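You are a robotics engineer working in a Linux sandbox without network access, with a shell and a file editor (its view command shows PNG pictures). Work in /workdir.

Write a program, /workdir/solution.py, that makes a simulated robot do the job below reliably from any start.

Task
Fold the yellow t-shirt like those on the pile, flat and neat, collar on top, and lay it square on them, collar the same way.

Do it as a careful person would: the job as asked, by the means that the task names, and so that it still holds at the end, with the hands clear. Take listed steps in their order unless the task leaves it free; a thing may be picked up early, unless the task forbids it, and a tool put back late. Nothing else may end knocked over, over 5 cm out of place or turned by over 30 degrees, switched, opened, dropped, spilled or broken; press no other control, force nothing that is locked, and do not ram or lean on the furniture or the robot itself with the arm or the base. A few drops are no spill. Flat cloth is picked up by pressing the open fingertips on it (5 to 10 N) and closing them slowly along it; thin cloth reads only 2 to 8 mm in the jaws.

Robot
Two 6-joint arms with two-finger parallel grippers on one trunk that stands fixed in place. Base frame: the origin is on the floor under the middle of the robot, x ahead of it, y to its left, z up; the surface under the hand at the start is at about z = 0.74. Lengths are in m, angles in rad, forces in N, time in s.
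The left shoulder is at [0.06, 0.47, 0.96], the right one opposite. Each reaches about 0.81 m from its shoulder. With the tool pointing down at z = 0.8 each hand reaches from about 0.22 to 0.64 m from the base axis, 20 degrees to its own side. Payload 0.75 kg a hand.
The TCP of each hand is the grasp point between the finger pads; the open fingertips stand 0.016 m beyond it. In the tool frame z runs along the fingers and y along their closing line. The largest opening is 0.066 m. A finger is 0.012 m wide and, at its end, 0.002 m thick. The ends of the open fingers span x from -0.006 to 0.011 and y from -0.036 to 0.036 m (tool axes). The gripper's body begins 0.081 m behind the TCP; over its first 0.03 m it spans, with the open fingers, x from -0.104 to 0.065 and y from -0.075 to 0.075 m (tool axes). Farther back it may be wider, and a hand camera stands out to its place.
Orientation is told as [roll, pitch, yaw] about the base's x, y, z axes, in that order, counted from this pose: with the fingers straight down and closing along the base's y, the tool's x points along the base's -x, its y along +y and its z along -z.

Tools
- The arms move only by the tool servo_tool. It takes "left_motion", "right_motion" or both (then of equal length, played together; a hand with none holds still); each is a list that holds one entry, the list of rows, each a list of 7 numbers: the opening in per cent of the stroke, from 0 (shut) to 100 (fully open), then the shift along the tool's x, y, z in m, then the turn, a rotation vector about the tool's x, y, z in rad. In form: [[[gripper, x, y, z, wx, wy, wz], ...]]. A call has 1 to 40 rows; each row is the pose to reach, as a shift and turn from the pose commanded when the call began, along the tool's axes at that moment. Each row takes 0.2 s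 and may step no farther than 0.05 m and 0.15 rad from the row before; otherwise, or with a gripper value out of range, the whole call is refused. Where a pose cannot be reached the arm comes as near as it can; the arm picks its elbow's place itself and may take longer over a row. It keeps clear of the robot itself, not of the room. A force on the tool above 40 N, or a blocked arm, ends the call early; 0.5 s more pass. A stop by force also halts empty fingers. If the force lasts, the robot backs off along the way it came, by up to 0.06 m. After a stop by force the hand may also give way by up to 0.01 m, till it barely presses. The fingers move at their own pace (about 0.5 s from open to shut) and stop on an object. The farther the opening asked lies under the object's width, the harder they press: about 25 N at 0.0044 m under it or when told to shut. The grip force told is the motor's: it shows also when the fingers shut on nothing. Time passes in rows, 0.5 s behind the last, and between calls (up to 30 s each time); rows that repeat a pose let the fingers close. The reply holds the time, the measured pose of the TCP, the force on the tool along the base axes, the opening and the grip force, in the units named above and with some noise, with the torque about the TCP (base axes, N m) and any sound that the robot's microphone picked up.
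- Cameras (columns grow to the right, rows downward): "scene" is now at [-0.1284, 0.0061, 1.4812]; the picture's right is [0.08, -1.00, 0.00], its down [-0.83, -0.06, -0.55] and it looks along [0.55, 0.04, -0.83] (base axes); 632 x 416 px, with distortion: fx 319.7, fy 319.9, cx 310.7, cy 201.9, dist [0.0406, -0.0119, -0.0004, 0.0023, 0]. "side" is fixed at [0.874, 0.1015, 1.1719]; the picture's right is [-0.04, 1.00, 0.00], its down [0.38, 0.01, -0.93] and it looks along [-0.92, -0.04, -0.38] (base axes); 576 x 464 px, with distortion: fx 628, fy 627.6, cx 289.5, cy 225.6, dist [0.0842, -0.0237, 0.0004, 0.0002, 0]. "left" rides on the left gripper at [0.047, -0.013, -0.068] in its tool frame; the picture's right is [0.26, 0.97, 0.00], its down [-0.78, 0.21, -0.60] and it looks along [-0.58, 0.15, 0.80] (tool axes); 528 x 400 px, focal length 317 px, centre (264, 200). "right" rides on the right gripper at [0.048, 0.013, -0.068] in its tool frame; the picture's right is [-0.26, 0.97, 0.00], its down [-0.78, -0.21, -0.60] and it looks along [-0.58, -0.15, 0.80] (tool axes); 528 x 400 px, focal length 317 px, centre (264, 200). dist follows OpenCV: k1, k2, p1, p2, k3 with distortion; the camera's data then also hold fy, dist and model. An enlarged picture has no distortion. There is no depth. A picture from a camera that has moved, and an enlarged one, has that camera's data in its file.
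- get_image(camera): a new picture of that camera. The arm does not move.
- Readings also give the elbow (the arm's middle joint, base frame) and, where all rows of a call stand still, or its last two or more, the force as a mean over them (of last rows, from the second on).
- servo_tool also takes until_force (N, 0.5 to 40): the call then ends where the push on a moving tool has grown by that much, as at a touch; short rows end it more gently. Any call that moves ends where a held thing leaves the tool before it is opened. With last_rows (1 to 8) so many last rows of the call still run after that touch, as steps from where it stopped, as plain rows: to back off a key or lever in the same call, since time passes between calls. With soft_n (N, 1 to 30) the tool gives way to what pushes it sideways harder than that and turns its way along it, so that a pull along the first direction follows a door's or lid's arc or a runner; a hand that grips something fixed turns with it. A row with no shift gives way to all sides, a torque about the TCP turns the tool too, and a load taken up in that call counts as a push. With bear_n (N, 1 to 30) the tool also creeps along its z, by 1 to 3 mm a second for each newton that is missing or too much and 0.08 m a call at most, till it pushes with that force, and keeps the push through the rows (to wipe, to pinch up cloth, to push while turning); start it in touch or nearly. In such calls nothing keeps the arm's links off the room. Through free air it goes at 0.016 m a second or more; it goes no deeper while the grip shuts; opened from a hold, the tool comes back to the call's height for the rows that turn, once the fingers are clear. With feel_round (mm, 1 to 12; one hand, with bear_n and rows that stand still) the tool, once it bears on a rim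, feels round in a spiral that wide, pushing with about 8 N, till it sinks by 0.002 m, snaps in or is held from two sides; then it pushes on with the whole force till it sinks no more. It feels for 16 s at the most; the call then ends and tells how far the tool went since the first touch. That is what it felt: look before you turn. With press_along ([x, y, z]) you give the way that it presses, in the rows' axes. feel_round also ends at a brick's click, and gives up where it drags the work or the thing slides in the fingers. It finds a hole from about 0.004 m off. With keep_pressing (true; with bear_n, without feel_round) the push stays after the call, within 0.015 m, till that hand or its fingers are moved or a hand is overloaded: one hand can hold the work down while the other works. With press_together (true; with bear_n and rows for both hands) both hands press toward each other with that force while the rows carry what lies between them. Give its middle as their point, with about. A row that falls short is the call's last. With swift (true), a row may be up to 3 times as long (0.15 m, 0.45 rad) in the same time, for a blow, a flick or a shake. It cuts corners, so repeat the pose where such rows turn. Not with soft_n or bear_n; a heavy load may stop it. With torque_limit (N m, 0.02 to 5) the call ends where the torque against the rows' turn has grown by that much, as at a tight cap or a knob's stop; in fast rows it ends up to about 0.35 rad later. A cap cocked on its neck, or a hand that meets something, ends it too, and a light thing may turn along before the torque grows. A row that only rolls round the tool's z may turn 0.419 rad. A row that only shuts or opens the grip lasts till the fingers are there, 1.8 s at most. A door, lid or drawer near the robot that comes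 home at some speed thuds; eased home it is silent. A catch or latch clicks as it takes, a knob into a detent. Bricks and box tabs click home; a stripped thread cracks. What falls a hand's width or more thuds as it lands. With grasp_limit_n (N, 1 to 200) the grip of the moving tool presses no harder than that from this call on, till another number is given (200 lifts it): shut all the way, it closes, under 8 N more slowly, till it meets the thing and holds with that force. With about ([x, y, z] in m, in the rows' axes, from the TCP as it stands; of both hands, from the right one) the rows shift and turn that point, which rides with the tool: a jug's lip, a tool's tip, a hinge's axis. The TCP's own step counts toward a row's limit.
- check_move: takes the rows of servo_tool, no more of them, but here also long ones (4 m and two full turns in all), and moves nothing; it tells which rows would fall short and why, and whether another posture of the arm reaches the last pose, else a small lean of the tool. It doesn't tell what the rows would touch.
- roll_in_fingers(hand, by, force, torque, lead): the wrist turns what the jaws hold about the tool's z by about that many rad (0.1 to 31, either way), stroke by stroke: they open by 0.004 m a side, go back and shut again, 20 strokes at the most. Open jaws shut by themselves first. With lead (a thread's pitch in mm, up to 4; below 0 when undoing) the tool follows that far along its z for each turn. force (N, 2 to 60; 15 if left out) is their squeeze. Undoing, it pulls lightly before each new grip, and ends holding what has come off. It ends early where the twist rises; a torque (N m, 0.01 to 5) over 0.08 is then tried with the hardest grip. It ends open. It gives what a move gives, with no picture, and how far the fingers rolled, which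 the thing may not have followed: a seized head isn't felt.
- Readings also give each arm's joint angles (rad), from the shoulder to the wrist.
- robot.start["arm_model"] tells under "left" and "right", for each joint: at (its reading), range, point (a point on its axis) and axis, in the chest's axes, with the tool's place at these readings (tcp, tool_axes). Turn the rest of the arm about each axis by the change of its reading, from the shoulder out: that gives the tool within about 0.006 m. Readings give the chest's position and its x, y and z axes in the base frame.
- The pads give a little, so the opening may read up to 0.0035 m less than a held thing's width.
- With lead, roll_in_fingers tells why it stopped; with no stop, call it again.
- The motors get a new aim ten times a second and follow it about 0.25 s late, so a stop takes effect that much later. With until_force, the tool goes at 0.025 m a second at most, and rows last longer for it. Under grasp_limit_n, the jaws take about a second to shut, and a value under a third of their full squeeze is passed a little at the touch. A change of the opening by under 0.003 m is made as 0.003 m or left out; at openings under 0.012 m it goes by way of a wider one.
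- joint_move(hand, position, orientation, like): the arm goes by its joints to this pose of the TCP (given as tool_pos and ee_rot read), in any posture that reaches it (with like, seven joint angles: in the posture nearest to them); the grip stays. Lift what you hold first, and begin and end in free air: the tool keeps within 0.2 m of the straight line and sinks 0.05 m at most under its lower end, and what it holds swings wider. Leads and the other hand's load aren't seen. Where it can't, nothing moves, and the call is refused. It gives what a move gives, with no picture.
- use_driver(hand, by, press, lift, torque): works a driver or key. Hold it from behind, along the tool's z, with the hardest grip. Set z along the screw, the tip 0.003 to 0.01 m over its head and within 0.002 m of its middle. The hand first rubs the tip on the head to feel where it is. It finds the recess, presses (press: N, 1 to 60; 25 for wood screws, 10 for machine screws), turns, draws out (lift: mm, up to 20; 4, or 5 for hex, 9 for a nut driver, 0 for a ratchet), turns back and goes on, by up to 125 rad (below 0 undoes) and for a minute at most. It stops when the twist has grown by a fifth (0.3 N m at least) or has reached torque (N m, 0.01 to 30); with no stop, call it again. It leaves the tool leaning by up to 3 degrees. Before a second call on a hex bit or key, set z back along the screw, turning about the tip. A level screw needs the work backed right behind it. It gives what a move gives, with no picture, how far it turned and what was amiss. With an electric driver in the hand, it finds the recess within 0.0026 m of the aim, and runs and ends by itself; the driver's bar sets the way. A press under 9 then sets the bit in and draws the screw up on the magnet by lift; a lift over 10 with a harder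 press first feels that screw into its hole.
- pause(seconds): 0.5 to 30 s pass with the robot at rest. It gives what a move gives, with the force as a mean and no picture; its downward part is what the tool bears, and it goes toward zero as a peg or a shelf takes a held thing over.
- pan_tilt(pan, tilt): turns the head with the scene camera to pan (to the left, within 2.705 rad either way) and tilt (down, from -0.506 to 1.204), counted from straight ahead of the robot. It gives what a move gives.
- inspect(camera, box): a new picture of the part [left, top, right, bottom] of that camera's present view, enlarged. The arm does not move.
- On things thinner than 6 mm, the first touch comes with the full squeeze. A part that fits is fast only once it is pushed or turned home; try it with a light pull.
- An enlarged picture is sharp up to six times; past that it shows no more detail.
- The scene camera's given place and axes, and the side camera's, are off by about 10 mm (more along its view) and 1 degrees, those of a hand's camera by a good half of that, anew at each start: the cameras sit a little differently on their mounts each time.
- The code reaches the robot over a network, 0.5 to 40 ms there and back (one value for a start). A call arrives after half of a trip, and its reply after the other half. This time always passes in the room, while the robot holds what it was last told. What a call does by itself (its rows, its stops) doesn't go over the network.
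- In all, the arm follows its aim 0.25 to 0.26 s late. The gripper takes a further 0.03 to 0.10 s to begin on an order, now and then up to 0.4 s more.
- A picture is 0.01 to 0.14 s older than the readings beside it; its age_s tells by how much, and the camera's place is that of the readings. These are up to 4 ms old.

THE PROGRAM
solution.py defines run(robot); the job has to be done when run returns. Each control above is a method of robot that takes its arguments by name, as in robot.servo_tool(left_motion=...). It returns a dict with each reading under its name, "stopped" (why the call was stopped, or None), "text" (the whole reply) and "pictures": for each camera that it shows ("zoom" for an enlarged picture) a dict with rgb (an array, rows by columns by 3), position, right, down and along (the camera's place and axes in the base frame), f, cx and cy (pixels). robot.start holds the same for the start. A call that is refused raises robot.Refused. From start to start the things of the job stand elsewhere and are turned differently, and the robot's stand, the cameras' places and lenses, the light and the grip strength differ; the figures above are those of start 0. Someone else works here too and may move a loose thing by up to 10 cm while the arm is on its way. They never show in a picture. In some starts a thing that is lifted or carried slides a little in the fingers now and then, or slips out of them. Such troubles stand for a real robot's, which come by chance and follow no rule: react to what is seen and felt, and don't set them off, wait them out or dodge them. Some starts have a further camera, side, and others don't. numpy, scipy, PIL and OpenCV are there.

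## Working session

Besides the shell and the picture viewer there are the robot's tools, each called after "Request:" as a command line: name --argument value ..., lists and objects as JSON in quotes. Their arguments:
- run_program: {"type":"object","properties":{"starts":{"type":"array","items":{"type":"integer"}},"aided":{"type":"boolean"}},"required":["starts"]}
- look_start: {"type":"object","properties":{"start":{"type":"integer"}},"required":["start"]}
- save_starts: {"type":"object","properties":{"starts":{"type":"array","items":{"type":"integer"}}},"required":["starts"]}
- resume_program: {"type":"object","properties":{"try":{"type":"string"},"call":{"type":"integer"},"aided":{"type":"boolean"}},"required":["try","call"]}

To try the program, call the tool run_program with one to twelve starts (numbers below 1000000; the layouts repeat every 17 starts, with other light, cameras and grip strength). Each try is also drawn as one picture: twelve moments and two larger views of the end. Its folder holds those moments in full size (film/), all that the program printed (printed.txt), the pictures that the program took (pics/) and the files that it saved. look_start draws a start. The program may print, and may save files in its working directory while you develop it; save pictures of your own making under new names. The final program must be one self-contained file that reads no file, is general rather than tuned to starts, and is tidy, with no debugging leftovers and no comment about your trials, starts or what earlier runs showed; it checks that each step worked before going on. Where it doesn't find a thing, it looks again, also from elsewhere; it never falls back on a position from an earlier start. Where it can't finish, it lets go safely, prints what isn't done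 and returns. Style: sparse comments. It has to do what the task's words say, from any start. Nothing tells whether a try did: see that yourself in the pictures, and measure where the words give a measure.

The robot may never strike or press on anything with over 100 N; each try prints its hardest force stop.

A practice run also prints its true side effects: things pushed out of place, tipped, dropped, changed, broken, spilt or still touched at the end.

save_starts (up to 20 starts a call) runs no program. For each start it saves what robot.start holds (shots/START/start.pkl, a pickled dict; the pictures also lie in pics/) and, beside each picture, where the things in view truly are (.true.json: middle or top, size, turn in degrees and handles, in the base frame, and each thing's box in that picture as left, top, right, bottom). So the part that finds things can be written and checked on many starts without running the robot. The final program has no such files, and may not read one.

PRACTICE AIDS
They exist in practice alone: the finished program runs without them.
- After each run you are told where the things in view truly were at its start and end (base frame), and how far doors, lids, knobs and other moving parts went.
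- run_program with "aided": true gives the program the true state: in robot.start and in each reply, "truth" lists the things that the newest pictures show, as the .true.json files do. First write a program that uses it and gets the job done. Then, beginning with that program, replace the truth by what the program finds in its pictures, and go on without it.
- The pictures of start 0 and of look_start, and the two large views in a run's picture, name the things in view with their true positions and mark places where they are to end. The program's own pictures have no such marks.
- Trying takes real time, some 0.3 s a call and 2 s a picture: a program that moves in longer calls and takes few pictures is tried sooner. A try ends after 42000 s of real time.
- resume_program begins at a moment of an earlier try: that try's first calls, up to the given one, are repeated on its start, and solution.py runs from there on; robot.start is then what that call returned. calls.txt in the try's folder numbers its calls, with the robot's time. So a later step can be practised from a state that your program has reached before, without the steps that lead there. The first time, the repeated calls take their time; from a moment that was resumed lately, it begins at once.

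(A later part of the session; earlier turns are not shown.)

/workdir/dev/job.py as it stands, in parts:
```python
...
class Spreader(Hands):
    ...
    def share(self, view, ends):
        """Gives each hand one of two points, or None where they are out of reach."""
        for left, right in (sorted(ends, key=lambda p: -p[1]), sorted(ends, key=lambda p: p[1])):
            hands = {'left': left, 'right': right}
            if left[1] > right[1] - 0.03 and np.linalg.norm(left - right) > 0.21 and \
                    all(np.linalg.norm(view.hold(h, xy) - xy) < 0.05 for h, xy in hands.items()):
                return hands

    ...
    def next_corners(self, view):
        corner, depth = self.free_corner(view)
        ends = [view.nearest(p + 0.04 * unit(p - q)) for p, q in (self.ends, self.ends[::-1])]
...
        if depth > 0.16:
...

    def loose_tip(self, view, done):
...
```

View /workdir/dev/s.png

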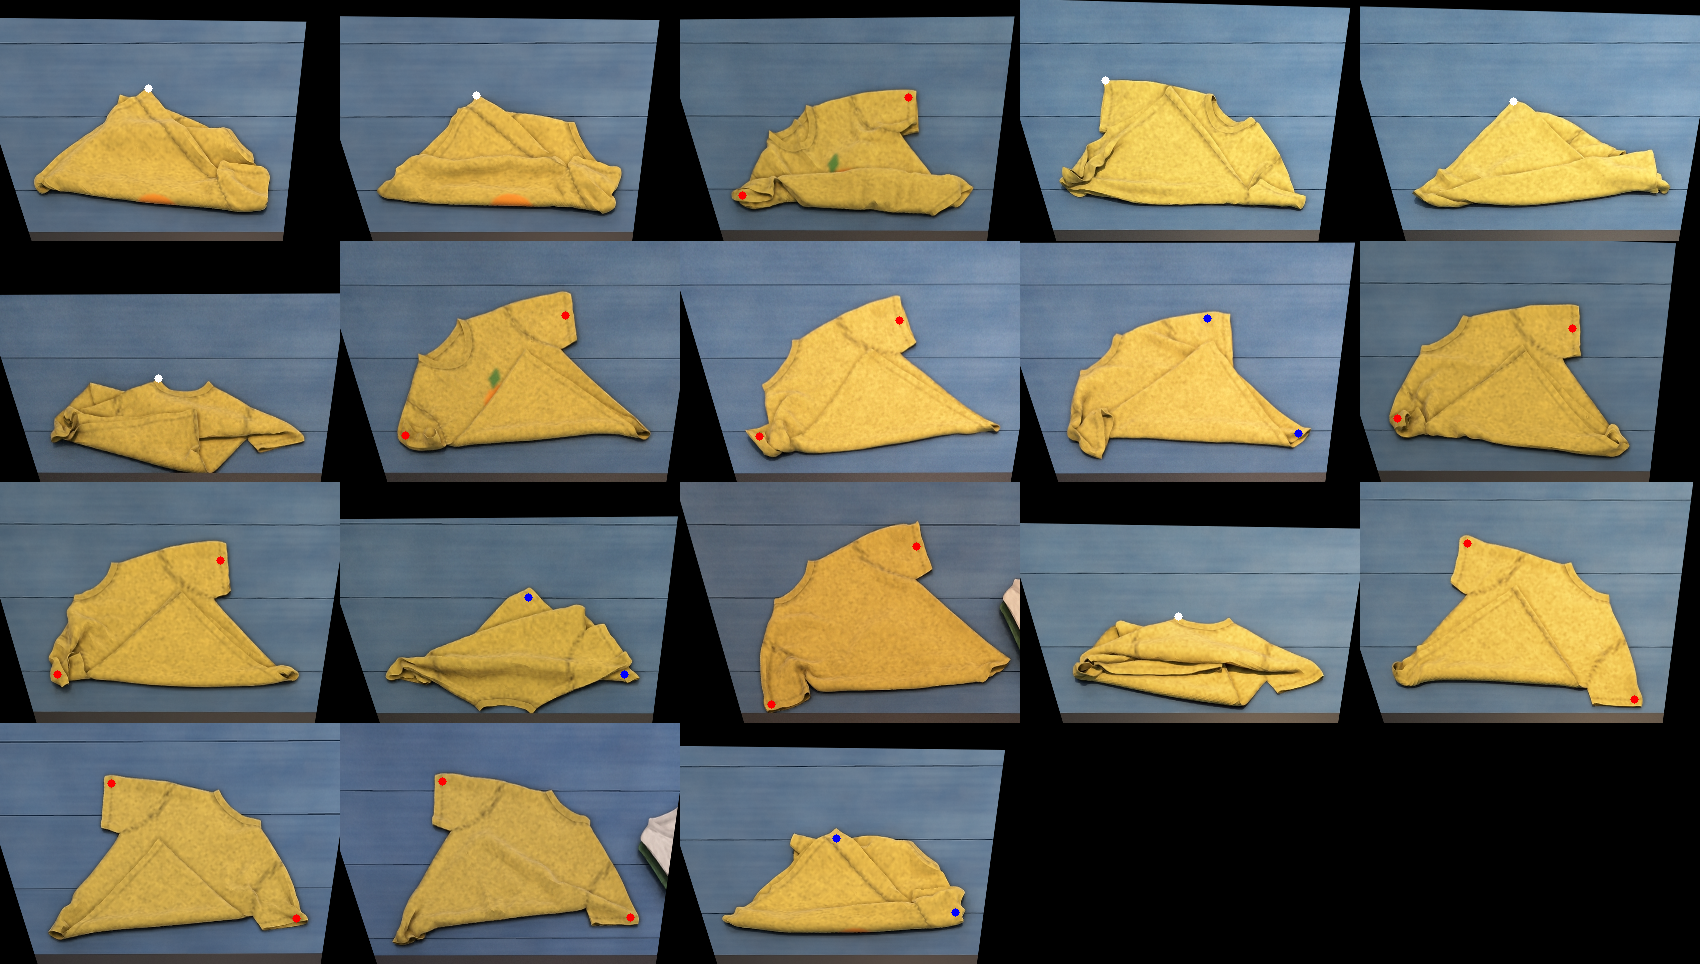

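```bash
cd /workdir/dev; python3 - <<'E'
s=open('job.py').read()
old="""        if depth > 0.16:
            return self.share(view, [corner, min(ends, key=lambda p: abs(np.linalg.norm(p - corner) - 0.3))])
"""
new="""        ends.sort(key=lambda p: abs(np.linalg.norm(p - corner) - 0.3))
        if depth > 0.16:
            return self.share(view, [corner, ends[0]]) or self.share(view, [corner, ends[1]])
"""
assert old in s or new in s
s=s.replace(old,new)
open('job.py','w').write(s)
E
./mk.sh core.py e1.py see.py shape.py act.py job.py; python3 dry.py 0:0 11:2 2>&1 | cut -c1-160 | grep -v '^--'; python3 -m pyflakes ../solution.py 2>/dev/null | head; grep -n 'INWARD\|hold_near\|hold_across' ../solution.py; sed -n '/def fold_half/,$p' job.py
```

```text
built
===== 0 0 lane 0.0
{'left': array([0.302, 0.2  ]), 'right': array([0.5  , 0.002])} [0.5   0.002] [0.5   0.002]
[0.26238405 0.00036519]
       half -0.025999999999999968 {'left': array([0.288, 0.094]), 'right': array([ 0.288, -0.094])}
       hem end -0.31999999999999995 goal [0.562 0.001] from [2.88000000e-01 3.46944695e-18]
       bundle [ 0.49 -0.  ] -2 [0.235 0.196] on pile [-0.106  0.384] 11
       tow [ 0.01434316 -0.05636664] cost 0.02 to -14 want -13 tip [ 0.01434316 -0.05636664]
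       bundle [ 0.508 -0.397] -15 [0.235 0.195] on pile [0.    0.001] -2
       miss 0.006 []
===== 11 2 lane 0.0
[0.26238405 0.00036519]
       half -0.025999999999999968 {'left': array([0.288, 0.094]), 'right': array([ 0.288, -0.094])}
JOINT left [0.272 0.086 0.783] [-0.89  0.91 -1.05 -1.59  0.39  0.59] 1.26
JOINT right [ 0.272 -0.085  0.783] [ 0.89  0.91 -1.04  1.59  0.39 -0.59] 1.26
       hem end -0.31999999999999995 goal [0.586 0.001] from [0.2722 0.0003]
       bundle [ 0.49 -0.  ] -2 [0.235 0.196] on pile [-0.17   0.354] 27
       tow [ 0.02883663 -0.05593171] cost 0.01 to -29 want -29 tip [ 0.02883663 -0.05593171]
       bundle [ 0.467 -0.392] -31 [0.237 0.198] on pile [-0. -0.] -2
       miss 0.006 []
    def fold_half(self, view, frame):
        """Takes the strip by its shoulders and lays them on the hem."""
        u, v = frame.local(view.edge).T
        station = min(np.median(u[(abs(abs(v) - 0.075) < 0.01) & (u > -0.1)]) - 0.024, frame.local(A(0.288, frame.origin[1]))[0])
        near = abs(u - station) < 0.01
        edges = {h: frame(A(station, -SIDE[h] * (-SIDE[h] * v[near]).max())) for h in HANDS}
        yaw = wrap(frame.angle + np.pi)
        log('half', station, edges)  #D
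        rolling = VARIANT % 4 != 2
        if rolling:
            self.clasp({h: (edges[h], yaw, TABLE) for h in HANDS}, 0.05)

            def grip(h, t):
                return edge_tool(h, yaw + 0.15 * SIDE[h] * t, TILT + 0.1 * t + 0.4 * np.sin(np.pi * t), 2.75 * SIDE[h] * t)
        else:
            for h in HANDS:
                self.pinch({h: (view.hold(h, frame(A(0.03, -SIDE[h] * 0.12)), 0.011, 0.0, 0.015), 0.0)}, opening=0.03, rise=0.015)
                self.carry({h: self.place(h, self.tip(h), TABLE + 0.03, edge_tool(h, yaw, 0.65))}, swift=True)

            def grip(h, t):
                return edge_tool(h, yaw, 0.65)
        starts = {h: self.tip(h) for h in HANDS}
        back = -way(frame.angle)
        self.carry([{**{h: self.place(h, starts[h] + x * back, TABLE + z, grip(h, t)) for h in HANDS}, 'spin': 0.25}
                    for x, z, t in ((0.01, 0.07, 0.1), (0.02, 0.13, 0.25), (0.02, 0.18, 0.42))], step=0.04, swift=True)
        shot(self, 'raised')  #D
        view = self.look('raised')
        u, v = frame.local(view.edge).T
        end = np.percentile(u[(abs(v) < 0.06) & (u < u.min() + 0.04)], 30)
        rim = v[u < end + 0.05]
        goal = frame(A(end - 0.004 + (0.024 if rolling else 0.0), (rim.min() + rim.max()) / 2))
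        mid = (starts['left'] + starts['right']) / 2
        log('hem end', end, 'goal', goal, 'from', mid)  #D
        self.carry([{**{h: self.place(h, starts[h] + x * (goal - mid), TABLE + z, grip(h, t)) for h in HANDS}, 'spin': 0.25}
                    for x, z, t in ((0.35, 0.185, 0.55), (0.65, 0.155, 0.72), (0.88, 0.1, 0.9), (0.98, 0.06, 1.0))], step=0.035, swift=True)
        self.set_down({h: (starts[h] + goal - mid, TABLE + 0.032, grip(h, 1.0)) for h in HANDS})
        st(self.arms, 'landed')  #D
        shot(self, 'landed')  #D
        if rolling:
            self.unclasp(0.04)
        else:
            self.let_go(45, {h: 0.02 * back for h in HANDS})

    def bundle(self, about, z):
        view = self.look('bundle', z)
        frame, size = rectangle(view.mask & hull(biggest(opened(view.yellow, 2))), about)
        log('bundle', frame.origin.round(3), round(np.degrees(frame.angle)), size.round(3), 'on pile', self.pile.frame.local(frame.origin).round(3), round(np.degrees(wrap(frame.angle - self.pile.frame.angle))))  #D
        shot(self, 'bundle')  #D
        return view, frame, size

    def tow(self, view, frame, size, station, goal, ground, height):
        """Clasps the folded shirt's right edge and draws it to the frame goal; gives the heading it should have."""
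        u, v = frame.local(view.edge).T
        edge = A(station, max(v[abs(u - station) < 0.01].min(), -size[1] / 2 - 0.01))
        self.clasp({'right': (frame(edge), frame.angle, ground)}, 0.062)
        hold = frame.local(self.tip('right'))
        cost, frames = tow_path(frame, hold, goal)
        log('tow', hold, 'cost', round(cost, 2), 'to', round(np.degrees(frames[-1].angle)), 'want', round(np.degrees(goal.angle)), 'tip', frame.local(self.tip('right')))  #D
        z = self.pile.z

        def grip(f):
            return edge_tool('right', max(f.angle, heading(outward('right', f(hold))) - 0.95), TILT + 0.1)
        legs = [{'right': self.place('right', f(hold), z + 0.025 + height * np.clip(np.linalg.norm(f(hold) - goal(hold)) / 0.1 - 0.2, 0, 1),
                                     grip(f))} for f in frames[2::2]]
        if np.linalg.norm(frame(hold) - goal(hold)) < 0.12:
            legs = legs[1::2]
        self.carry(legs[:len(legs) * 3 // 5], step=0.03)
        shot(self, 'towing')  #D
        self.carry(legs[len(legs) * 3 // 5:], step=0.03)
        self.set_down({'right': (goal(hold), z + 0.016, grip(frames[-1]))})
        shot(self, 'towed')  #D
        self.unclasp()
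        return frames[-1].angle

    def stack(self, about):
        pile = self.pile = self.eyes.pile(0.78)
        view, frame, size = self.bundle(about, TABLE + 0.015)
        target = pile.frame
        stations = np.linspace(0.03 - size[0] / 2, size[0] / 2 - 0.045, 12)
        station = min(stations, key=lambda u: tow_path(frame, A(u, 0.032 - size[1] / 2), target)[0] + 0.3 * (VARIANT % 3 == 0 and abs(u) < 0.045))
        about = self.tow(view, frame, size, station, target, TABLE, (0.02, 0.05)[VARIANT % 2])
        for _ in range(2):
            view, frame, size = self.bundle(about, pile.z + 0.012)
            miss = np.linalg.norm(frame(BOX * size) - target(BOX * size), axis=1).max()
            options = [(tow_path(frame, A(u, 0.032 - size[1] / 2), target)[0], u) for u in np.linspace(0.03 - size[0] / 2, size[0] / 2 - 0.045, 8)
                       if target.local(frame(A(u, -size[1] / 2)))[1] > 0.012 - FOLDED[1] / 2]
            log('miss', round(miss, 3), options)  #D
            if miss < 0.018 or not options or time.time() - T0 > 8000:
                return
            station = min(options)[1]
            on_pile = pile.gap(frame(A(station, -size[1] / 2 - 0.02))) < 0.015
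            about = self.tow(view, frame, size, station, target, pile.z + 0.002 if on_pile else TABLE, 0.01)
        self.bundle(about, pile.z + 0.012)  #D


def run(robot):
    global VARIANT
    VARIANT = layout(robot)
    job = Job(robot)
    try:
        view, frame = job.spread()
        view = job.fold_sides(view, frame)
        job.fold_half(view, frame)
        job.stack(wrap(frame.angle + np.pi))
    except Setback as why:
        log('FAILED', why)  #D
        job.put_down()
        job.look('failed')
```

```bash
cd /workdir/dev; ls -la; wc -l core.py e1.py see.py shape.py act.py job.py; cat core.py e1.py
```

```text
total 8084
drwxr-xr-x 2 agent agent    4096 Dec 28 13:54 .
drwxr-xr-x 8 agent agent    4096 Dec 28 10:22 ..
-rw-r--r-- 1 agent agent    9492 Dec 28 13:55 act.py
-rw-r--r-- 1 agent agent    6525 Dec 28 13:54 act_007.py
-rw-r--r-- 1 agent agent    4766 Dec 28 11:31 act_old.py
-rw-r--r-- 1 agent agent    1960 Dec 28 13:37 big.py
-rw-r--r-- 1 agent agent    2424 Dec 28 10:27 cal_test.py
-rw-r--r-- 1 agent agent    7725 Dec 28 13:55 core.py
-rw-r--r-- 1 agent agent    2853 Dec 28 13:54 dry.py
-rw-r--r-- 1 agent agent    2370 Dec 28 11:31 e1.py
-rw-r--r-- 1 agent agent    3021 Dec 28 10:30 fake.py
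-rw-r--r-- 1 agent agent     805 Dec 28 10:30 ik.py
-rw-r--r-- 1 agent agent   17386 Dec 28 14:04 job.py
-rw-r--r-- 1 agent agent   13408 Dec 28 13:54 job_007.py
-rw-r--r-- 1 agent agent 3273907 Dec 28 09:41 m0.png
-rw-r--r-- 1 agent agent 2955483 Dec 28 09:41 m1.png
-rwxr-xr-x 1 agent agent     164 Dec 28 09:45 mk.sh
-rw-r--r-- 1 agent agent     644 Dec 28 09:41 mont.py
-rw-r--r-- 1 agent agent    1014 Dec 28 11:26 mt.py
-rw-r--r-- 1 agent agent     472 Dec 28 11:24 piles.py
-rw-r--r-- 1 agent agent     288 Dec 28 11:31 pr.py
-rw-r--r-- 1 agent agent     900 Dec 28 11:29 pt.py
-rw-r--r-- 1 agent agent 1814770 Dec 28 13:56 s.png
-rw-r--r-- 1 agent agent    8913 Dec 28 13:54 see.py
-rw-r--r-- 1 agent agent    1580 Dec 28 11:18 seq.py
-rw-r--r-- 1 agent agent    6043 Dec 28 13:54 shape.py
-rw-r--r-- 1 agent agent     660 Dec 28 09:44 sheet.py
-rw-r--r-- 1 agent agent   43688 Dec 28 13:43 sol_007.py
-rw-r--r-- 1 agent agent     853 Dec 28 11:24 tm.py
-rw-r--r-- 1 agent agent     523 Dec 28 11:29 tt.py
-rw-r--r-- 1 agent agent    1361 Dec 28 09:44 util.py
-rw-r--r-- 1 agent agent    3562 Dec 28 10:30 x.py
-rw-r--r-- 1 agent agent    3562 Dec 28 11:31 x_old.py
  192 core.py
   44 e1.py
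  204 see.py
  129 shape.py
  188 act.py
  333 job.py
 1090 total
import numpy as np, cv2, time, json
from scipy.optimize import least_squares
from scipy.spatial import cKDTree
from scipy.spatial.transform import Rotation as Rot

HANDS = ('left', 'right')
SIDE = {'left': 1.0, 'right': -1.0}
DOWN = np.diag([-1.0, 1.0, -1.0])
TABLE = 0.74
A = lambda *v: np.array(v, float)


def unit(v):
    v = np.asarray(v, float)
    return v / (np.linalg.norm(v) + 1e-12)


def heading(v):
    return np.arctan2(v[1], v[0])


def way(angle):
    return A(np.cos(angle), np.sin(angle))


def wrap(angle):
    return (angle + np.pi) % (2 * np.pi) - np.pi


def turn(v):
    return Rot.from_rotvec(v).as_matrix()


def tool(yaw=0.0, lean=(0.0, 0.0)):
    """Fingers down, turned by yaw, then their tips leaned toward the level vector lean (rad)."""
    return turn([lean[1], -lean[0], 0]) @ turn([0, 0, yaw]) @ DOWN


def edge_tool(h, yaw, tilt, roll=0.0):
    """Fingers tilted from the hand's own side across the heading yaw, one above the other unless rolled."""
    return tool(yaw + roll, tilt * way(yaw - SIDE[h] * np.pi / 2))


def project(cam, pts):
    q = np.asarray(pts, float) - cam['position']
    z = q @ cam['along']
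    x, y = q @ cam['right'] / z, q @ cam['down'] / z
    if cam.get('dist') is not None:
        k1, k2, p1, p2, k3 = cam['dist']
        r = np.minimum(x * x + y * y, 2.5)
        g = 1 + r * (k1 + r * (k2 + r * k3))
        x, y = x * g + 2 * p1 * x * y + p2 * (r + 2 * x * x), y * g + p1 * (r + 2 * y * y) + 2 * p2 * x * y
    return np.stack([cam['f'] * x + cam['cx'], cam.get('fy', cam['f']) * y + cam['cy']], -1)


def rays(cam, px):
    px = np.asarray(px, float)
    K = np.array([[cam['f'], 0, cam['cx']], [0, cam.get('fy', cam['f']), cam['cy']], [0, 0, 1]])
    d = cam.get('dist')
    n = cv2.undistortPoints(px.reshape(-1, 1, 2), K, None if d is None else np.asarray(d, float)).reshape(px.shape)
    return n[..., :1] * cam['right'] + n[..., 1:] * cam['down'] + cam['along']


def on_plane(cam, px, z):
    d = rays(cam, px)
    return cam['position'] + d * ((z - cam['position'][2]) / d[..., 2:])


def slack(h, p, R):
    """How far (m) the wrist stays inside the arm's reach at this tool pose."""
    w = p - 0.2 * R[:, 2] - A(0.06, 0.47 * SIDE[h], 0.96)
    droop = max(0.0, 0.16 - np.arctan2(w[2], np.hypot(w[0], w[1])))
    return min(0.588, 0.6 * np.cos(droop)) - np.linalg.norm(w)


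def outward(h, p):
    return unit(p[:2] - A(0.06, 0.47 * SIDE[h]))


def in_reach(h, p, R):
    """R, leaned away from the shoulder by as little as brings p into reach."""
    if slack(h, p, R) >= 0:
        return R
    out = unit(p - A(0.06, 0.47 * SIDE[h], 0.96))
    axis = unit(np.cross(R[:, 2], out))
    lo, hi = 0.0, np.arccos(np.clip(R[:, 2] @ out, -1, 1))
    for _ in range(12):
        mid = (lo + hi) / 2
        lo, hi = (lo, mid) if slack(h, p, turn(axis * mid) @ R) >= 0 else (mid, hi)
    return turn(axis * hi) @ R


BODY = np.array([[0.075, 0.03, -0.055], [0.075, -0.03, -0.055], [-0.104, 0.03, -0.081], [-0.104, -0.03, -0.081],
                 [0.02, 0.075, -0.081], [0.02, -0.075, -0.081], [-0.04, 0.075, -0.081], [-0.04, -0.075, -0.081],
                 [0, 0.04, 0.016], [0, -0.04, 0.016]])


def platform_gap(p, R):
    q = p + BODY @ R.T
    return np.maximum(q[:, 0] - 0.185, q[:, 2] - 0.845).min()


def pinch_pose(h, xy, yaw, z=TABLE, least_lean=0.0):
    """TCP pose with both fingertips level on xy, turned as nearly to yaw as the reach allows, and its margin."""
    home = heading(outward(h, xy))
    yaw = home + (yaw - home + np.pi / 2) % np.pi - np.pi / 2
    best = None
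    for dy in sorted(np.arange(-2.4, 2.41, 0.08), key=abs):
        y = yaw + dy
        if abs(y - home) > 1.9 or (best and best[0] < abs(dy)):
            continue
        for lean in np.arange(least_lean, 0.76, 0.05) if least_lean else sorted(np.arange(-0.45, 0.76, 0.05), key=abs):
            R = tool(y, lean * way(y))
            p = A(xy[0], xy[1], z + 0.008 * abs(np.sin(lean))) - 0.016 * R[:, 2]
            s = min(slack(h, p, R), slack(h, p + A(0, 0, 0.05), R), platform_gap(p, R))
            cost = abs(dy) + abs(lean) * 0.8 + 100 * max(0, -s)
            if best is None or cost < best[0]:
                best = (cost, p, R, s)
            if s >= 0:
                break
    return best[1:]


def pinch_yaw(h, xy, yaw):
    R = pinch_pose(h, xy, yaw)[1]
    return heading([R[1, 1], -R[0, 1]])


class Arms:
    def __init__(self, robot):
        self.robot = robot
        self.r = robot.start
        self.cmd = {h: self.pose(h) for h in HANDS}
        self.grip = {h: 100.0 if self.r[h + '_width'] > 0.012 else 0.0 for h in HANDS}

    def pose(self, h):
        return np.array(self.r[h + '_tool_pos']), Rot.from_euler('xyz', self.r[h + '_ee_rot']).as_matrix() @ DOWN

    def pos(self, h):
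        return np.array(self.r[h + '_tool_pos'])

    def play(self, paths, **kw):
        """paths: hand -> equally long lists of (position, rotation, opening)."""
        while all(paths.values()):
            rows = {h: np.array([[g, *self.cmd[h][1].T @ (p - self.cmd[h][0]), *Rot.from_matrix(self.cmd[h][1].T @ R).as_rotvec()]
                                 for p, R, g in path[:40]]) for h, path in paths.items()}
            n = min(np.r_[np.linalg.norm(r[:, 4:], axis=1) > 2.6, True].argmax() for r in rows.values())
            self.r = self.robot.servo_tool(**{h + '_motion': [r[:n].tolist()] for h, r in rows.items()}, **kw)
            for h, path in paths.items():
                self.cmd[h], self.grip[h] = path[n - 1][:2], path[n - 1][2]
            paths = {h: path[n:] for h, path in paths.items()}
            if self.r['stopped']:
                for h in paths:
                    self.cmd[h] = self.pose(h)
                return False
        return True

    def go(self, legs, step=0.047, **kw):
        """legs: list of {hand: (position, rotation, opening)}; None keeps a value. A leg may hold 'step' or 'rows'."""
        if isinstance(legs, dict):
            legs = [legs]
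        hands = [h for h in HANDS if any(h in leg for leg in legs)]
        now = {h: (*self.cmd[h], self.grip[h]) for h in hands}
        paths = {h: [] for h in hands}
        spin = 0.42 if kw.get('swift') else 0.14
        for leg in legs:
            to = {h: tuple(n if v is None else v for v, n in zip((*leg.get(h, ()), None, None, None), now[h])) for h in hands}
            w = {h: Rot.from_matrix(now[h][1].T @ to[h][1]).as_rotvec() for h in hands}

            def at(h, t):
                p = now[h][0] + t * (to[h][0] - now[h][0])
                return p, in_reach(h, p, now[h][1] @ turn(t * w[h])), now[h][2] + t * (to[h][2] - now[h][2])

            ts = np.linspace(0, 1, 25)
            cost = np.full(24, leg.get('rows', 1) / 24.0)
            for h in hands:
                fine = [at(h, t) for t in ts]
                fine[0] = now[h]
                ang = Rot.from_matrix([u[1].T @ v[1] for u, v in zip(fine, fine[1:])]).magnitude()
                cost = np.maximum(cost, np.maximum(ang / leg.get('spin', spin), np.linalg.norm(to[h][0] - now[h][0]) / 24 / leg.get('step', step)))
            total = np.r_[0, np.cumsum(cost)]
            n = int(np.ceil(total[-1] - 1e-6))
            for h in hands:
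                for t in np.interp(np.arange(1, n + 1) / n * total[-1], total, ts):
                    p, R, g = at(h, t)
                    last = paths[h][-1][1] if paths[h] else self.cmd[h][1]
                    v = Rot.from_matrix(last.T @ R).as_rotvec()
                    if np.linalg.norm(v) > spin * 1.05:
                        R = last @ turn(unit(v) * spin * 1.05)
                    paths[h].append((p, R, g))
            now = {h: paths[h][-1] for h in hands}
        return self.play(paths, **kw)


CENTRES={0: [0.356, 0.144], 1: [0.31, 0.058], 2: [0.432, 0.026], 3: [0.407, 0.064], 4: [0.335, 0.037], 5: [0.369, -0.013], 6: [0.37, 0.004], 7: [0.435, 0.064], 8: [0.367, -0.008], 9: [0.437, 0.112], 10: [0.408, 0.106], 11: [0.479, 0.067], 12: [0.42, 0.076], 13: [0.43, 0.149], 14: [0.363, 0.149], 15: [0.389, 0.153], 16: [0.478, 0.121]}
def layout(robot):
    c=shirt(robot.start)['centre']
    return min(CENTRES,key=lambda s:np.hypot(CENTRES[s][0]-c[0],CENTRES[s][1]-c[1]))
def shirt(r):
    return next((t for t in r.get('truth',[]) if 'own_corners' in t),None)
def st(a,tag='',hands=HANDS):
    r=a.r; print('%s t=%.1f real=%.0f'%(tag,r['t'],time.time()-T0),r['stopped'] or '',[l for l in r['text'].split('\n') if l.split(':')[0] not in r or 'sound' in l] or '')
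    for h in hands: print('    ',h[0],r[h+'_tool_pos'],'err',((a.pos(h)-a.cmd[h][0])*1000).round().astype(int),'rerr %.2f'%Rot.from_matrix(a.pose(h)[1].T@a.cmd[h][1]).magnitude(),'F',r[h+'_force'],'w',r[h+'_width'],r[h+'_finger_force'])
def tr(r):
    t=shirt(r)
    if t: print('     truth',t['own_corners'],'neck',t['neck'],'open',t['lies_open'],'top',t['top_z'])
    return t
def snap(robot,*cams):
    for c in cams: r=robot.get_image(camera=c) if isinstance(c,str) else robot.inspect(camera='scene',box=c)
    return tr(r)
T0=time.time()
import pickle,sys,builtins
LOG=open('log.txt','w',buffering=1)
def log(*a): builtins.print(*a,file=LOG)
_st,_tr=st,tr
def _redir(f):
    def g(*a,**k):
        so=sys.stdout; sys.stdout=LOG
        try: return f(*a,**k)
        finally: sys.stdout=so
    return g
st,tr=_redir(_st),_redir(_tr)
N=[0]
def shot(job,tag):
    N[0]+=1; r=job.robot.inspect(camera='scene',box=[150,40,560,330]); tr(r)
    cv2.imwrite('v%02d_%s.jpg'%(N[0],tag),r['pictures']['zoom']['rgb'][:,:,::-1])
    if 'side' in job.robot.start.get('pictures',{}):
        cv2.imwrite('w%02d_%s.jpg'%(N[0],tag),job.robot.get_image(camera='side')['pictures']['side']['rgb'][:,:,::-1])
    log('v%02d_%s'%(N[0],tag))
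def keep(job,view,tag,marks=()):
    N[0]+=1; name='v%02d_%s'%(N[0],tag)
    T=tr(job.robot.check_move(left_motion=[[[50,0,0,0,0,0,0]]]))
    cv2.imwrite(name+'_raw.png',view.im[:,:,::-1].astype(np.uint8))
    json.dump({'truth':T,'marks':[list(map(float,m)) for m in marks],'fix':job.eyes.fix.tolist()},open(name+'.json','w'))
    log(name,'area %.4f'%view.area)
    return T
```

```bash
cd /workdir/dev; cat see.py shape.py
```

```text
RES, X_TOP, Y_LEFT, ROWS, COLS = 0.002, 0.95, 0.75, 400, 760


def to_xy(px):
    px = np.asarray(px, float)
    return np.stack([X_TOP - px[..., 1] * RES, Y_LEFT - px[..., 0] * RES], -1)


def to_px(xy):
    xy = np.asarray(xy, float)
    return np.stack([(Y_LEFT - xy[..., 1]) / RES, (X_TOP - xy[..., 0]) / RES], -1)


def lift(xy, z):
    xy = np.asarray(xy, float)
    return np.concatenate([xy[..., :2], np.full(xy.shape[:-1] + (1,), float(z))], -1)


GRID = to_xy(np.stack(np.meshgrid(np.arange(COLS), np.arange(ROWS)), -1))


def disc(r):
    return cv2.getStructuringElement(cv2.MORPH_ELLIPSE, (2 * r + 1, 2 * r + 1))


def opened(mask, r):
    return cv2.morphologyEx(mask.astype(np.uint8), cv2.MORPH_OPEN, disc(r)) > 0


def near_to(mask, r):
    return cv2.dilate(mask.astype(np.uint8), disc(r)) > 0


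def top_view(cam, z):
    uv = project(cam, lift(GRID, z)).astype(np.float32)
    return cv2.remap(cam['rgb'], uv[..., 0], uv[..., 1], cv2.INTER_LINEAR).astype(np.float32)


def colours(im):
    """Masks of what is warm-coloured, yellow and green in a picture, and its ratio of green to red."""
    r, g, b = np.moveaxis(cv2.GaussianBlur(im, (0, 0), 0.8) + 1, -1, 0)
    chroma = 3 * ((r + g) / 2 - b) / (r + g + b)
    lit = r + g + b > 70
    warm = lit & (chroma > 0.33)
    return warm, warm & (chroma > 0.5) & (g > 0.68 * r) & (g < 0.98 * r), warm & (g > 1.03 * r), g / r


def biggest(mask, weight=None):
    n, lab = cv2.connectedComponents(mask.astype(np.uint8))
    score = np.bincount(lab.ravel(), (mask if weight is None else weight & mask).ravel(), n)
    return (lab == score.argmax()) & mask


def filled(mask, most=1500):
    n, lab, stats, _ = cv2.connectedComponentsWithStats((~mask).astype(np.uint8), connectivity=4)
    return mask | (stats[:, 4] < most)[lab]


def hull(mask):
    return cv2.fillConvexPoly(np.zeros(mask.shape, np.uint8), cv2.convexHull(cv2.findNonZero(mask.astype(np.uint8))), 1) > 0


def outline(mask):
    return to_xy(max(cv2.findContours(mask.astype(np.uint8), cv2.RETR_EXTERNAL, cv2.CHAIN_APPROX_NONE)[0], key=len)[:, 0])


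def sample(img, xy):
    q = np.round(to_px(xy)).astype(int)
    return img[np.clip(q[..., 1], 0, ROWS - 1), np.clip(q[..., 0], 0, COLS - 1)]


def fingertip(cam, p, R):
    """Pixel of the shut fingers' tip, seen against a lighter ground."""
    v = cv2.GaussianBlur(cam['rgb'].astype(np.float32), (0, 0), 1.0).max(2)
    dark = cv2.morphologyEx((v < 0.62 * np.percentile(v, 60)).astype(np.uint8), cv2.MORPH_OPEN, disc(2))
    lab = cv2.connectedComponents(dark)[1]
    u, w = project(cam, p - 0.09 * R[:, 2]).astype(int)
    near = lab[max(w - 30, 0):max(w + 30, 1), max(u - 60, 0):max(u + 60, 1)]
    if not near.any():
        return None
    q = np.argwhere(lab == np.bincount(near[near > 0]).argmax())[:, ::-1].astype(float)
    s = q @ unit(project(cam, p) - project(cam, p - 0.05 * R[:, 2]))
    return q[s > s.max() - 2].mean(0)


def reaches(h, xy):
    return (np.linalg.norm(xy - A(0.06, 0.47 * SIDE[h]), axis=-1) < 0.675) & (xy[..., 0] > 0.215)


class View:
    """The table seen from above, with the yellow shirt picked out."""

    def __init__(self, im, table):
        self.im = im
        warm, self.yellow, self.green, hue = colours(im)
        near = cv2.morphologyEx((self.yellow & table).astype(np.uint8), cv2.MORPH_OPEN, disc(2))
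        near = cv2.morphologyEx(near, cv2.MORPH_CLOSE, disc(30)) | cv2.dilate(near, disc(3))
        cloth = warm & table & ((near > 0) | ~self.green)
        self.mask = filled(biggest(cv2.morphologyEx(cloth.astype(np.uint8), cv2.MORPH_OPEN, disc(1)) > 0, self.yellow))
        self.area = self.mask.sum() * RES ** 2
        if self.area > 0.004:
            self.print = opened(self.mask & (hue < np.median(hue[self.mask]) - 0.12), 3)
            self.points = GRID[self.mask]
            self.centre = self.points.mean(0)
            self.edge = outline(self.mask)
            slope = sample(np.dstack(np.gradient(cv2.GaussianBlur(self.mask.astype(np.float32), (0, 0), 3))), self.edge)
            self.normal = slope / (np.linalg.norm(slope, axis=1, keepdims=True) + 1e-9)
            self.depth = cv2.distanceTransform(self.mask.astype(np.uint8), cv2.DIST_L2, 5) * RES

    def hold(self, h, xy, inset=0.014, yaw=None, half=0.0):
        """The nearest point that the hand reaches, inset inside the outline, with cloth under both fingertips."""
        side = half * way((yaw or 0.0) + np.pi / 2)
        room = np.minimum(sample(self.depth, self.points + side), sample(self.depth, self.points - side))
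        lack = np.maximum(inset - self.depth[self.mask], 0) + np.maximum(0.004 - room, 0)
        return self.points[np.argmin(np.linalg.norm(self.points - xy, axis=1) + 30 * lack + 9 * ~reaches(h, self.points))]

    def outward(self, xy):
        near = np.linalg.norm(self.points - xy, axis=1)
        return unit(xy - self.points[near < near.min() + 0.05].mean(0))

    def farthest(self, xy):
        return self.edge[np.linalg.norm(self.edge - xy, axis=1).argmax()]

    def nearest(self, xy):
        return self.edge[np.linalg.norm(self.edge - xy, axis=1).argmin()]

    def tips(self):
        """Corners of the outline as (sharpness, point, outward direction), sharpest first."""
        cover = cv2.filter2D(self.mask.astype(np.float32), -1, disc(20) / np.float32(disc(20).sum()))
        sharp = 0.5 - sample(cover, self.edge)
        out = []
        for i in np.argsort(-sharp):
            p = self.edge[i]
            if sharp[i] < 0.07:
                break
            if all(np.linalg.norm(p - q[1]) > 0.035 for q in out):
                out.append((sharp[i], p, unit(p - self.points[np.linalg.norm(self.points - p, axis=1) < 0.04].mean(0))))
        return out


class Eyes:
    def __init__(self, robot):
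        self.robot = robot
        self.fix = np.zeros(10)
        robot.pan_tilt(pan=0.0, tilt=0.87)
        self.wide = robot.get_image(camera='scene')['pictures']['scene']
        self.table = np.ones((ROWS, COLS), bool)

    def fixed(self, cam, fix=None):
        fix = self.fix if fix is None else fix
        return {**cam, 'position': cam['position'] + fix[:3], **{k: turn(fix[3:6]) @ cam[k] for k in ('right', 'down', 'along')}}

    def offset(self, h):
        return self.fix[6:8] if h == 'left' else self.fix[8:10]

    def whole(self):
        self.wide = self.robot.get_image(camera='scene')['pictures']['scene']
        return self.fixed(self.wide)

    def zoom(self, pts, margin=12):
        """Enlarged picture that takes in these points of space."""
        uv = project(self.fixed(self.wide), pts)
        h, w = self.wide['rgb'].shape[:2]
        lo, hi = np.maximum(uv.min(0) - margin, 0), np.minimum(uv.max(0) + margin, (w, h))
        return self.robot.inspect(camera='scene', box=[int(v) for v in (*lo, *hi)])['pictures']['zoom']

    def find_table(self):
        im = top_view(self.whole(), TABLE)
        ground = np.median(im[(GRID[..., 0] > 0.3) & (GRID[..., 0] < 0.8) & (abs(GRID[..., 1]) < 0.5)], 0)
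        like = np.linalg.norm(im / (im.sum(2, keepdims=True) + 1) - ground / ground.sum(), axis=2) < 0.045
        like = biggest(cv2.morphologyEx((like & (im.sum(2) > 0.5 * ground.sum())).astype(np.uint8), cv2.MORPH_OPEN, disc(5)) > 0)
        self.table = near_to(hull(like), 3)
        band = like & (GRID[..., 0] > 0.3) & (GRID[..., 0] < 0.7)
        self.left_edge = float(np.median([GRID[r, band[r], 1].max() for r in np.nonzero(band.any(1))[0]]))

    def calibrate(self, seen):
        """Fits the camera's mounting error and each hand's offset to sightings (hand, picture, tip, pixel)."""
        def misfit(x):
            d = [(on_plane(self.fixed(cam, x), px, tip[2]) - tip)[:2] - (x[6:8] if h == 'left' else x[8:10]) for h, cam, tip, px in seen]
            return np.r_[np.ravel(d) / 0.002, x[:3] / 0.012, x[3:6] / 0.02, x[6:] / 0.003]
        self.fix = least_squares(misfit, np.zeros(10), loss='soft_l1', x_scale=0.01).x
        return np.linalg.norm(misfit(self.fix)[:-10].reshape(-1, 2), axis=1) * 0.002

    def shirt(self, z=TABLE + 0.006):
        view = View(top_view(self.whole(), z), self.table)
        if view.area > 0.004:
            view = View(top_view(self.fixed(self.zoom(lift(view.edge, z), 16)), z), self.table)
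        return view

    def over_table(self, z):
        """Where things of this height are seen against the table."""
        eye = self.fixed(self.wide)['position']
        behind = eye[:2] + (GRID - eye[:2]) * (eye[2] - TABLE) / (eye[2] - z)
        return sample(~near_to(~self.table, 8), behind) & (GRID[..., 0] > 0.205) & (GRID[..., 0] < 0.85)

    def pile(self, z):
        table = self.over_table(z)
        pile = Pile(top_view(self.whole(), z), table, z)
        if pile.found:
            closer = Pile(top_view(self.fixed(self.zoom(lift(pile.corners, z), 16)), z), table, z)
            pile = closer if closer.found else pile
        return pile


# Half the outline of the shirt lying flat: along it from the back of the neck, and across it.
NECK, COLLAR, SHOULDER, CUFF_TOP, CUFF_LOW, ARMPIT, HEM = HALF = A(
    [0, 0], [0.013, 0.053], [-0.033, 0.137], [-0.104, 0.249], [-0.188, 0.195], [-0.175, 0.16], [-0.415, 0.158])
SHAPE = np.vstack([HALF, HALF[:0:-1] * (1, -1)])


def traced(corners, gap=0.012):
    """Points along a polygon that runs anticlockwise, and their outward normals."""
    points, normals = [], []
    for a, b in zip(corners, np.roll(corners, -1, 0)):
        n = max(1, round(np.linalg.norm(b - a) / gap))
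        points += [a + (b - a) * (k + 0.5) / n for k in range(n)]
        normals += [unit(A(b[1] - a[1], a[0] - b[0]))] * n
    return np.array(points), np.array(normals)


RIM, RIM_OUT = traced(SHAPE)
TOP, BOTTOM, WHOLE = RIM[:, 0] > -0.24, RIM[:, 0] < -0.29, np.ones(len(RIM), bool)
SLEEVE = {s: RIM[:, 1] * s > 0.165 for s in (1, -1)}
YOKE = (RIM[:, 0] > -0.04) & (abs(RIM[:, 1]) < 0.11)


def spin(angle):
    return A([np.cos(angle), -np.sin(angle)], [np.sin(angle), np.cos(angle)])


class Frame:
    """A place and direction on the table."""

    def __init__(self, origin, angle):
        self.origin, self.angle = np.asarray(origin, float), float(wrap(angle))

    def __call__(self, local):
        return self.origin + np.asarray(local, float) @ spin(self.angle).T

    def local(self, xy):
        return (np.asarray(xy, float) - self.origin) @ spin(self.angle)


class Match:
    """The pose in which a part of the flat shirt's outline best fits the outline that is seen."""

    def __init__(self, view, part):
        self.view = view
        self.tree = cKDTree(np.c_[view.edge, 0.02 * view.normal])
        guesses = []
        edge, normal = view.edge[::3], view.normal[::3]
        for angle in np.arange(0, 2 * np.pi, 0.1):
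            i, j = np.nonzero(RIM_OUT[part] @ spin(angle).T @ normal.T > 0.93)
            cell = np.floor((edge[j] - (RIM[part] @ spin(angle).T)[i] - view.centre) / 0.008 + 80).astype(int).clip(0, 159)
            votes = cv2.GaussianBlur(np.bincount(cell @ (160, 1), minlength=160 * 160).reshape(160, 160).astype(np.float32), (0, 0), 1)
            guesses.append((votes.max(), Frame(view.centre + (np.array(divmod(votes.argmax(), 160)) - 79.5) * 0.008, angle)))
        guesses.sort(key=lambda g: -g[0])
        self.frame = max((self.refined(f, part) for _, f in guesses[:14]), key=lambda f: self.near(f)[0][part].sum())
        self.fit = self.near(self.frame)[0]
        self.score = self.fit[part].mean()

    def near(self, frame):
        gap, j = self.tree.query(np.c_[frame(RIM), 0.02 * RIM_OUT @ spin(frame.angle).T])
        return np.exp(-(gap / 0.014) ** 4), self.view.edge[j]

    def refined(self, frame, part):
        for _ in range(8):
            weight, seen = self.near(frame)
            weight = np.sqrt(weight * part)
            miss = ((frame.local(seen) - RIM) * RIM_OUT).sum(1)
            rate = np.c_[RIM_OUT, RIM[:, 0] * RIM_OUT[:, 1] - RIM[:, 1] * RIM_OUT[:, 0]] * weight[:, None]
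            move = np.linalg.solve(rate.T @ rate + np.diag([0.3, 0.3, 0.01]), rate.T @ (miss * weight))
            frame = Frame(frame(move[:2]), frame.angle + move[2])
        return frame


class Pile:
    """The top shirt of the pile: its frame points from its middle to its collar."""

    def __init__(self, im, table, z):
        self.z = z
        warm = colours(im)[0]
        red = im[..., 0]
        pale = table & ~warm & (im.min(2) > 0.62 * im.max(2)) & (red > 0.6 * np.percentile(red[table & ~warm], 99.5))
        pale = biggest(opened(pale, 4))
        self.found = pale.sum() * RES ** 2 > 0.012
        if self.found:
            self.mask = hull(biggest(opened(table & ~warm & (red > 0.7 * np.median(red[pale])), 1), pale))
            self.frame, self.size = rectangle(self.mask)
            mark = self.frame.local(GRID[warm & self.mask])
            self.found = len(mark) > 100 and self.size.min() > 0.14 and self.size.max() < 0.3
        if self.found:
            if mark[:, 0].mean() > 0:
                self.frame = Frame(self.frame.origin, self.frame.angle + np.pi)
            self.corners = self.frame(BOX * self.size)

    def gap(self, xy):
        return np.linalg.norm(np.maximum(abs(self.frame.local(xy)) - self.size / 2, 0), axis=-1)


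BOX = A([0.5, 0.5], [-0.5, 0.5], [-0.5, -0.5], [0.5, -0.5])


def rectangle(mask, about=None):
    """Frame and size of the rectangle that an area fills; it points along the longer side, or nearest to about."""
    points = GRID[mask]
    angles = np.arange(-np.pi / 2, np.pi / 2, 0.01) if about is None else about + np.arange(-0.75, 0.75, 0.01)
    spans = np.array([np.diff(np.percentile(points[::3] @ spin(a), (2, 98), axis=0), axis=0)[0] for a in angles])
    angle = angles[np.argmin(spans.prod(1) + (about is None) * (spans[:, 0] < spans[:, 1]))]
    lo, hi = np.percentile(points @ spin(angle), (0.2, 99.8), axis=0)
    return Frame(spin(angle) @ (lo + hi) / 2, angle), hi - lo + 2 * RES


def tow_path(frame, hold, goal):
    """The curve along which the point hold of a folded shirt best brings it to the frame goal.

    Gives its cost and the frames on the way. The shirt trails behind that point as a cart does."""
    start, end = frame(hold), goal(hold)
    chord, radius = end - start, np.linalg.norm(hold)
    t = np.linspace(0, 1, 21)[:, None]
    plans = []
    for bow in np.arange(-0.5, 0.51, 0.05):
        path = start + t * chord + 2 * t * (1 - t) * bow * A(-chord[1], chord[0])
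        frames, strain = [frame], 0.0
        for a, b in zip(path, path[1:]):
            steer = wrap(heading(b - a) - frames[-1].angle - heading(hold))
            angle = frames[-1].angle + np.linalg.norm(b - a) * np.sin(steer) / (radius + 0.0085 / radius)
            strain += max(0.0, abs(steer) - 0.9) / 20
            frames.append(Frame(b - spin(angle) @ hold, angle))
        plans.append((abs(wrap(frames[-1].angle - goal.angle)) + 3 * strain + 0.15 * abs(bow), frames))
    return min(plans, key=lambda p: p[0])
```

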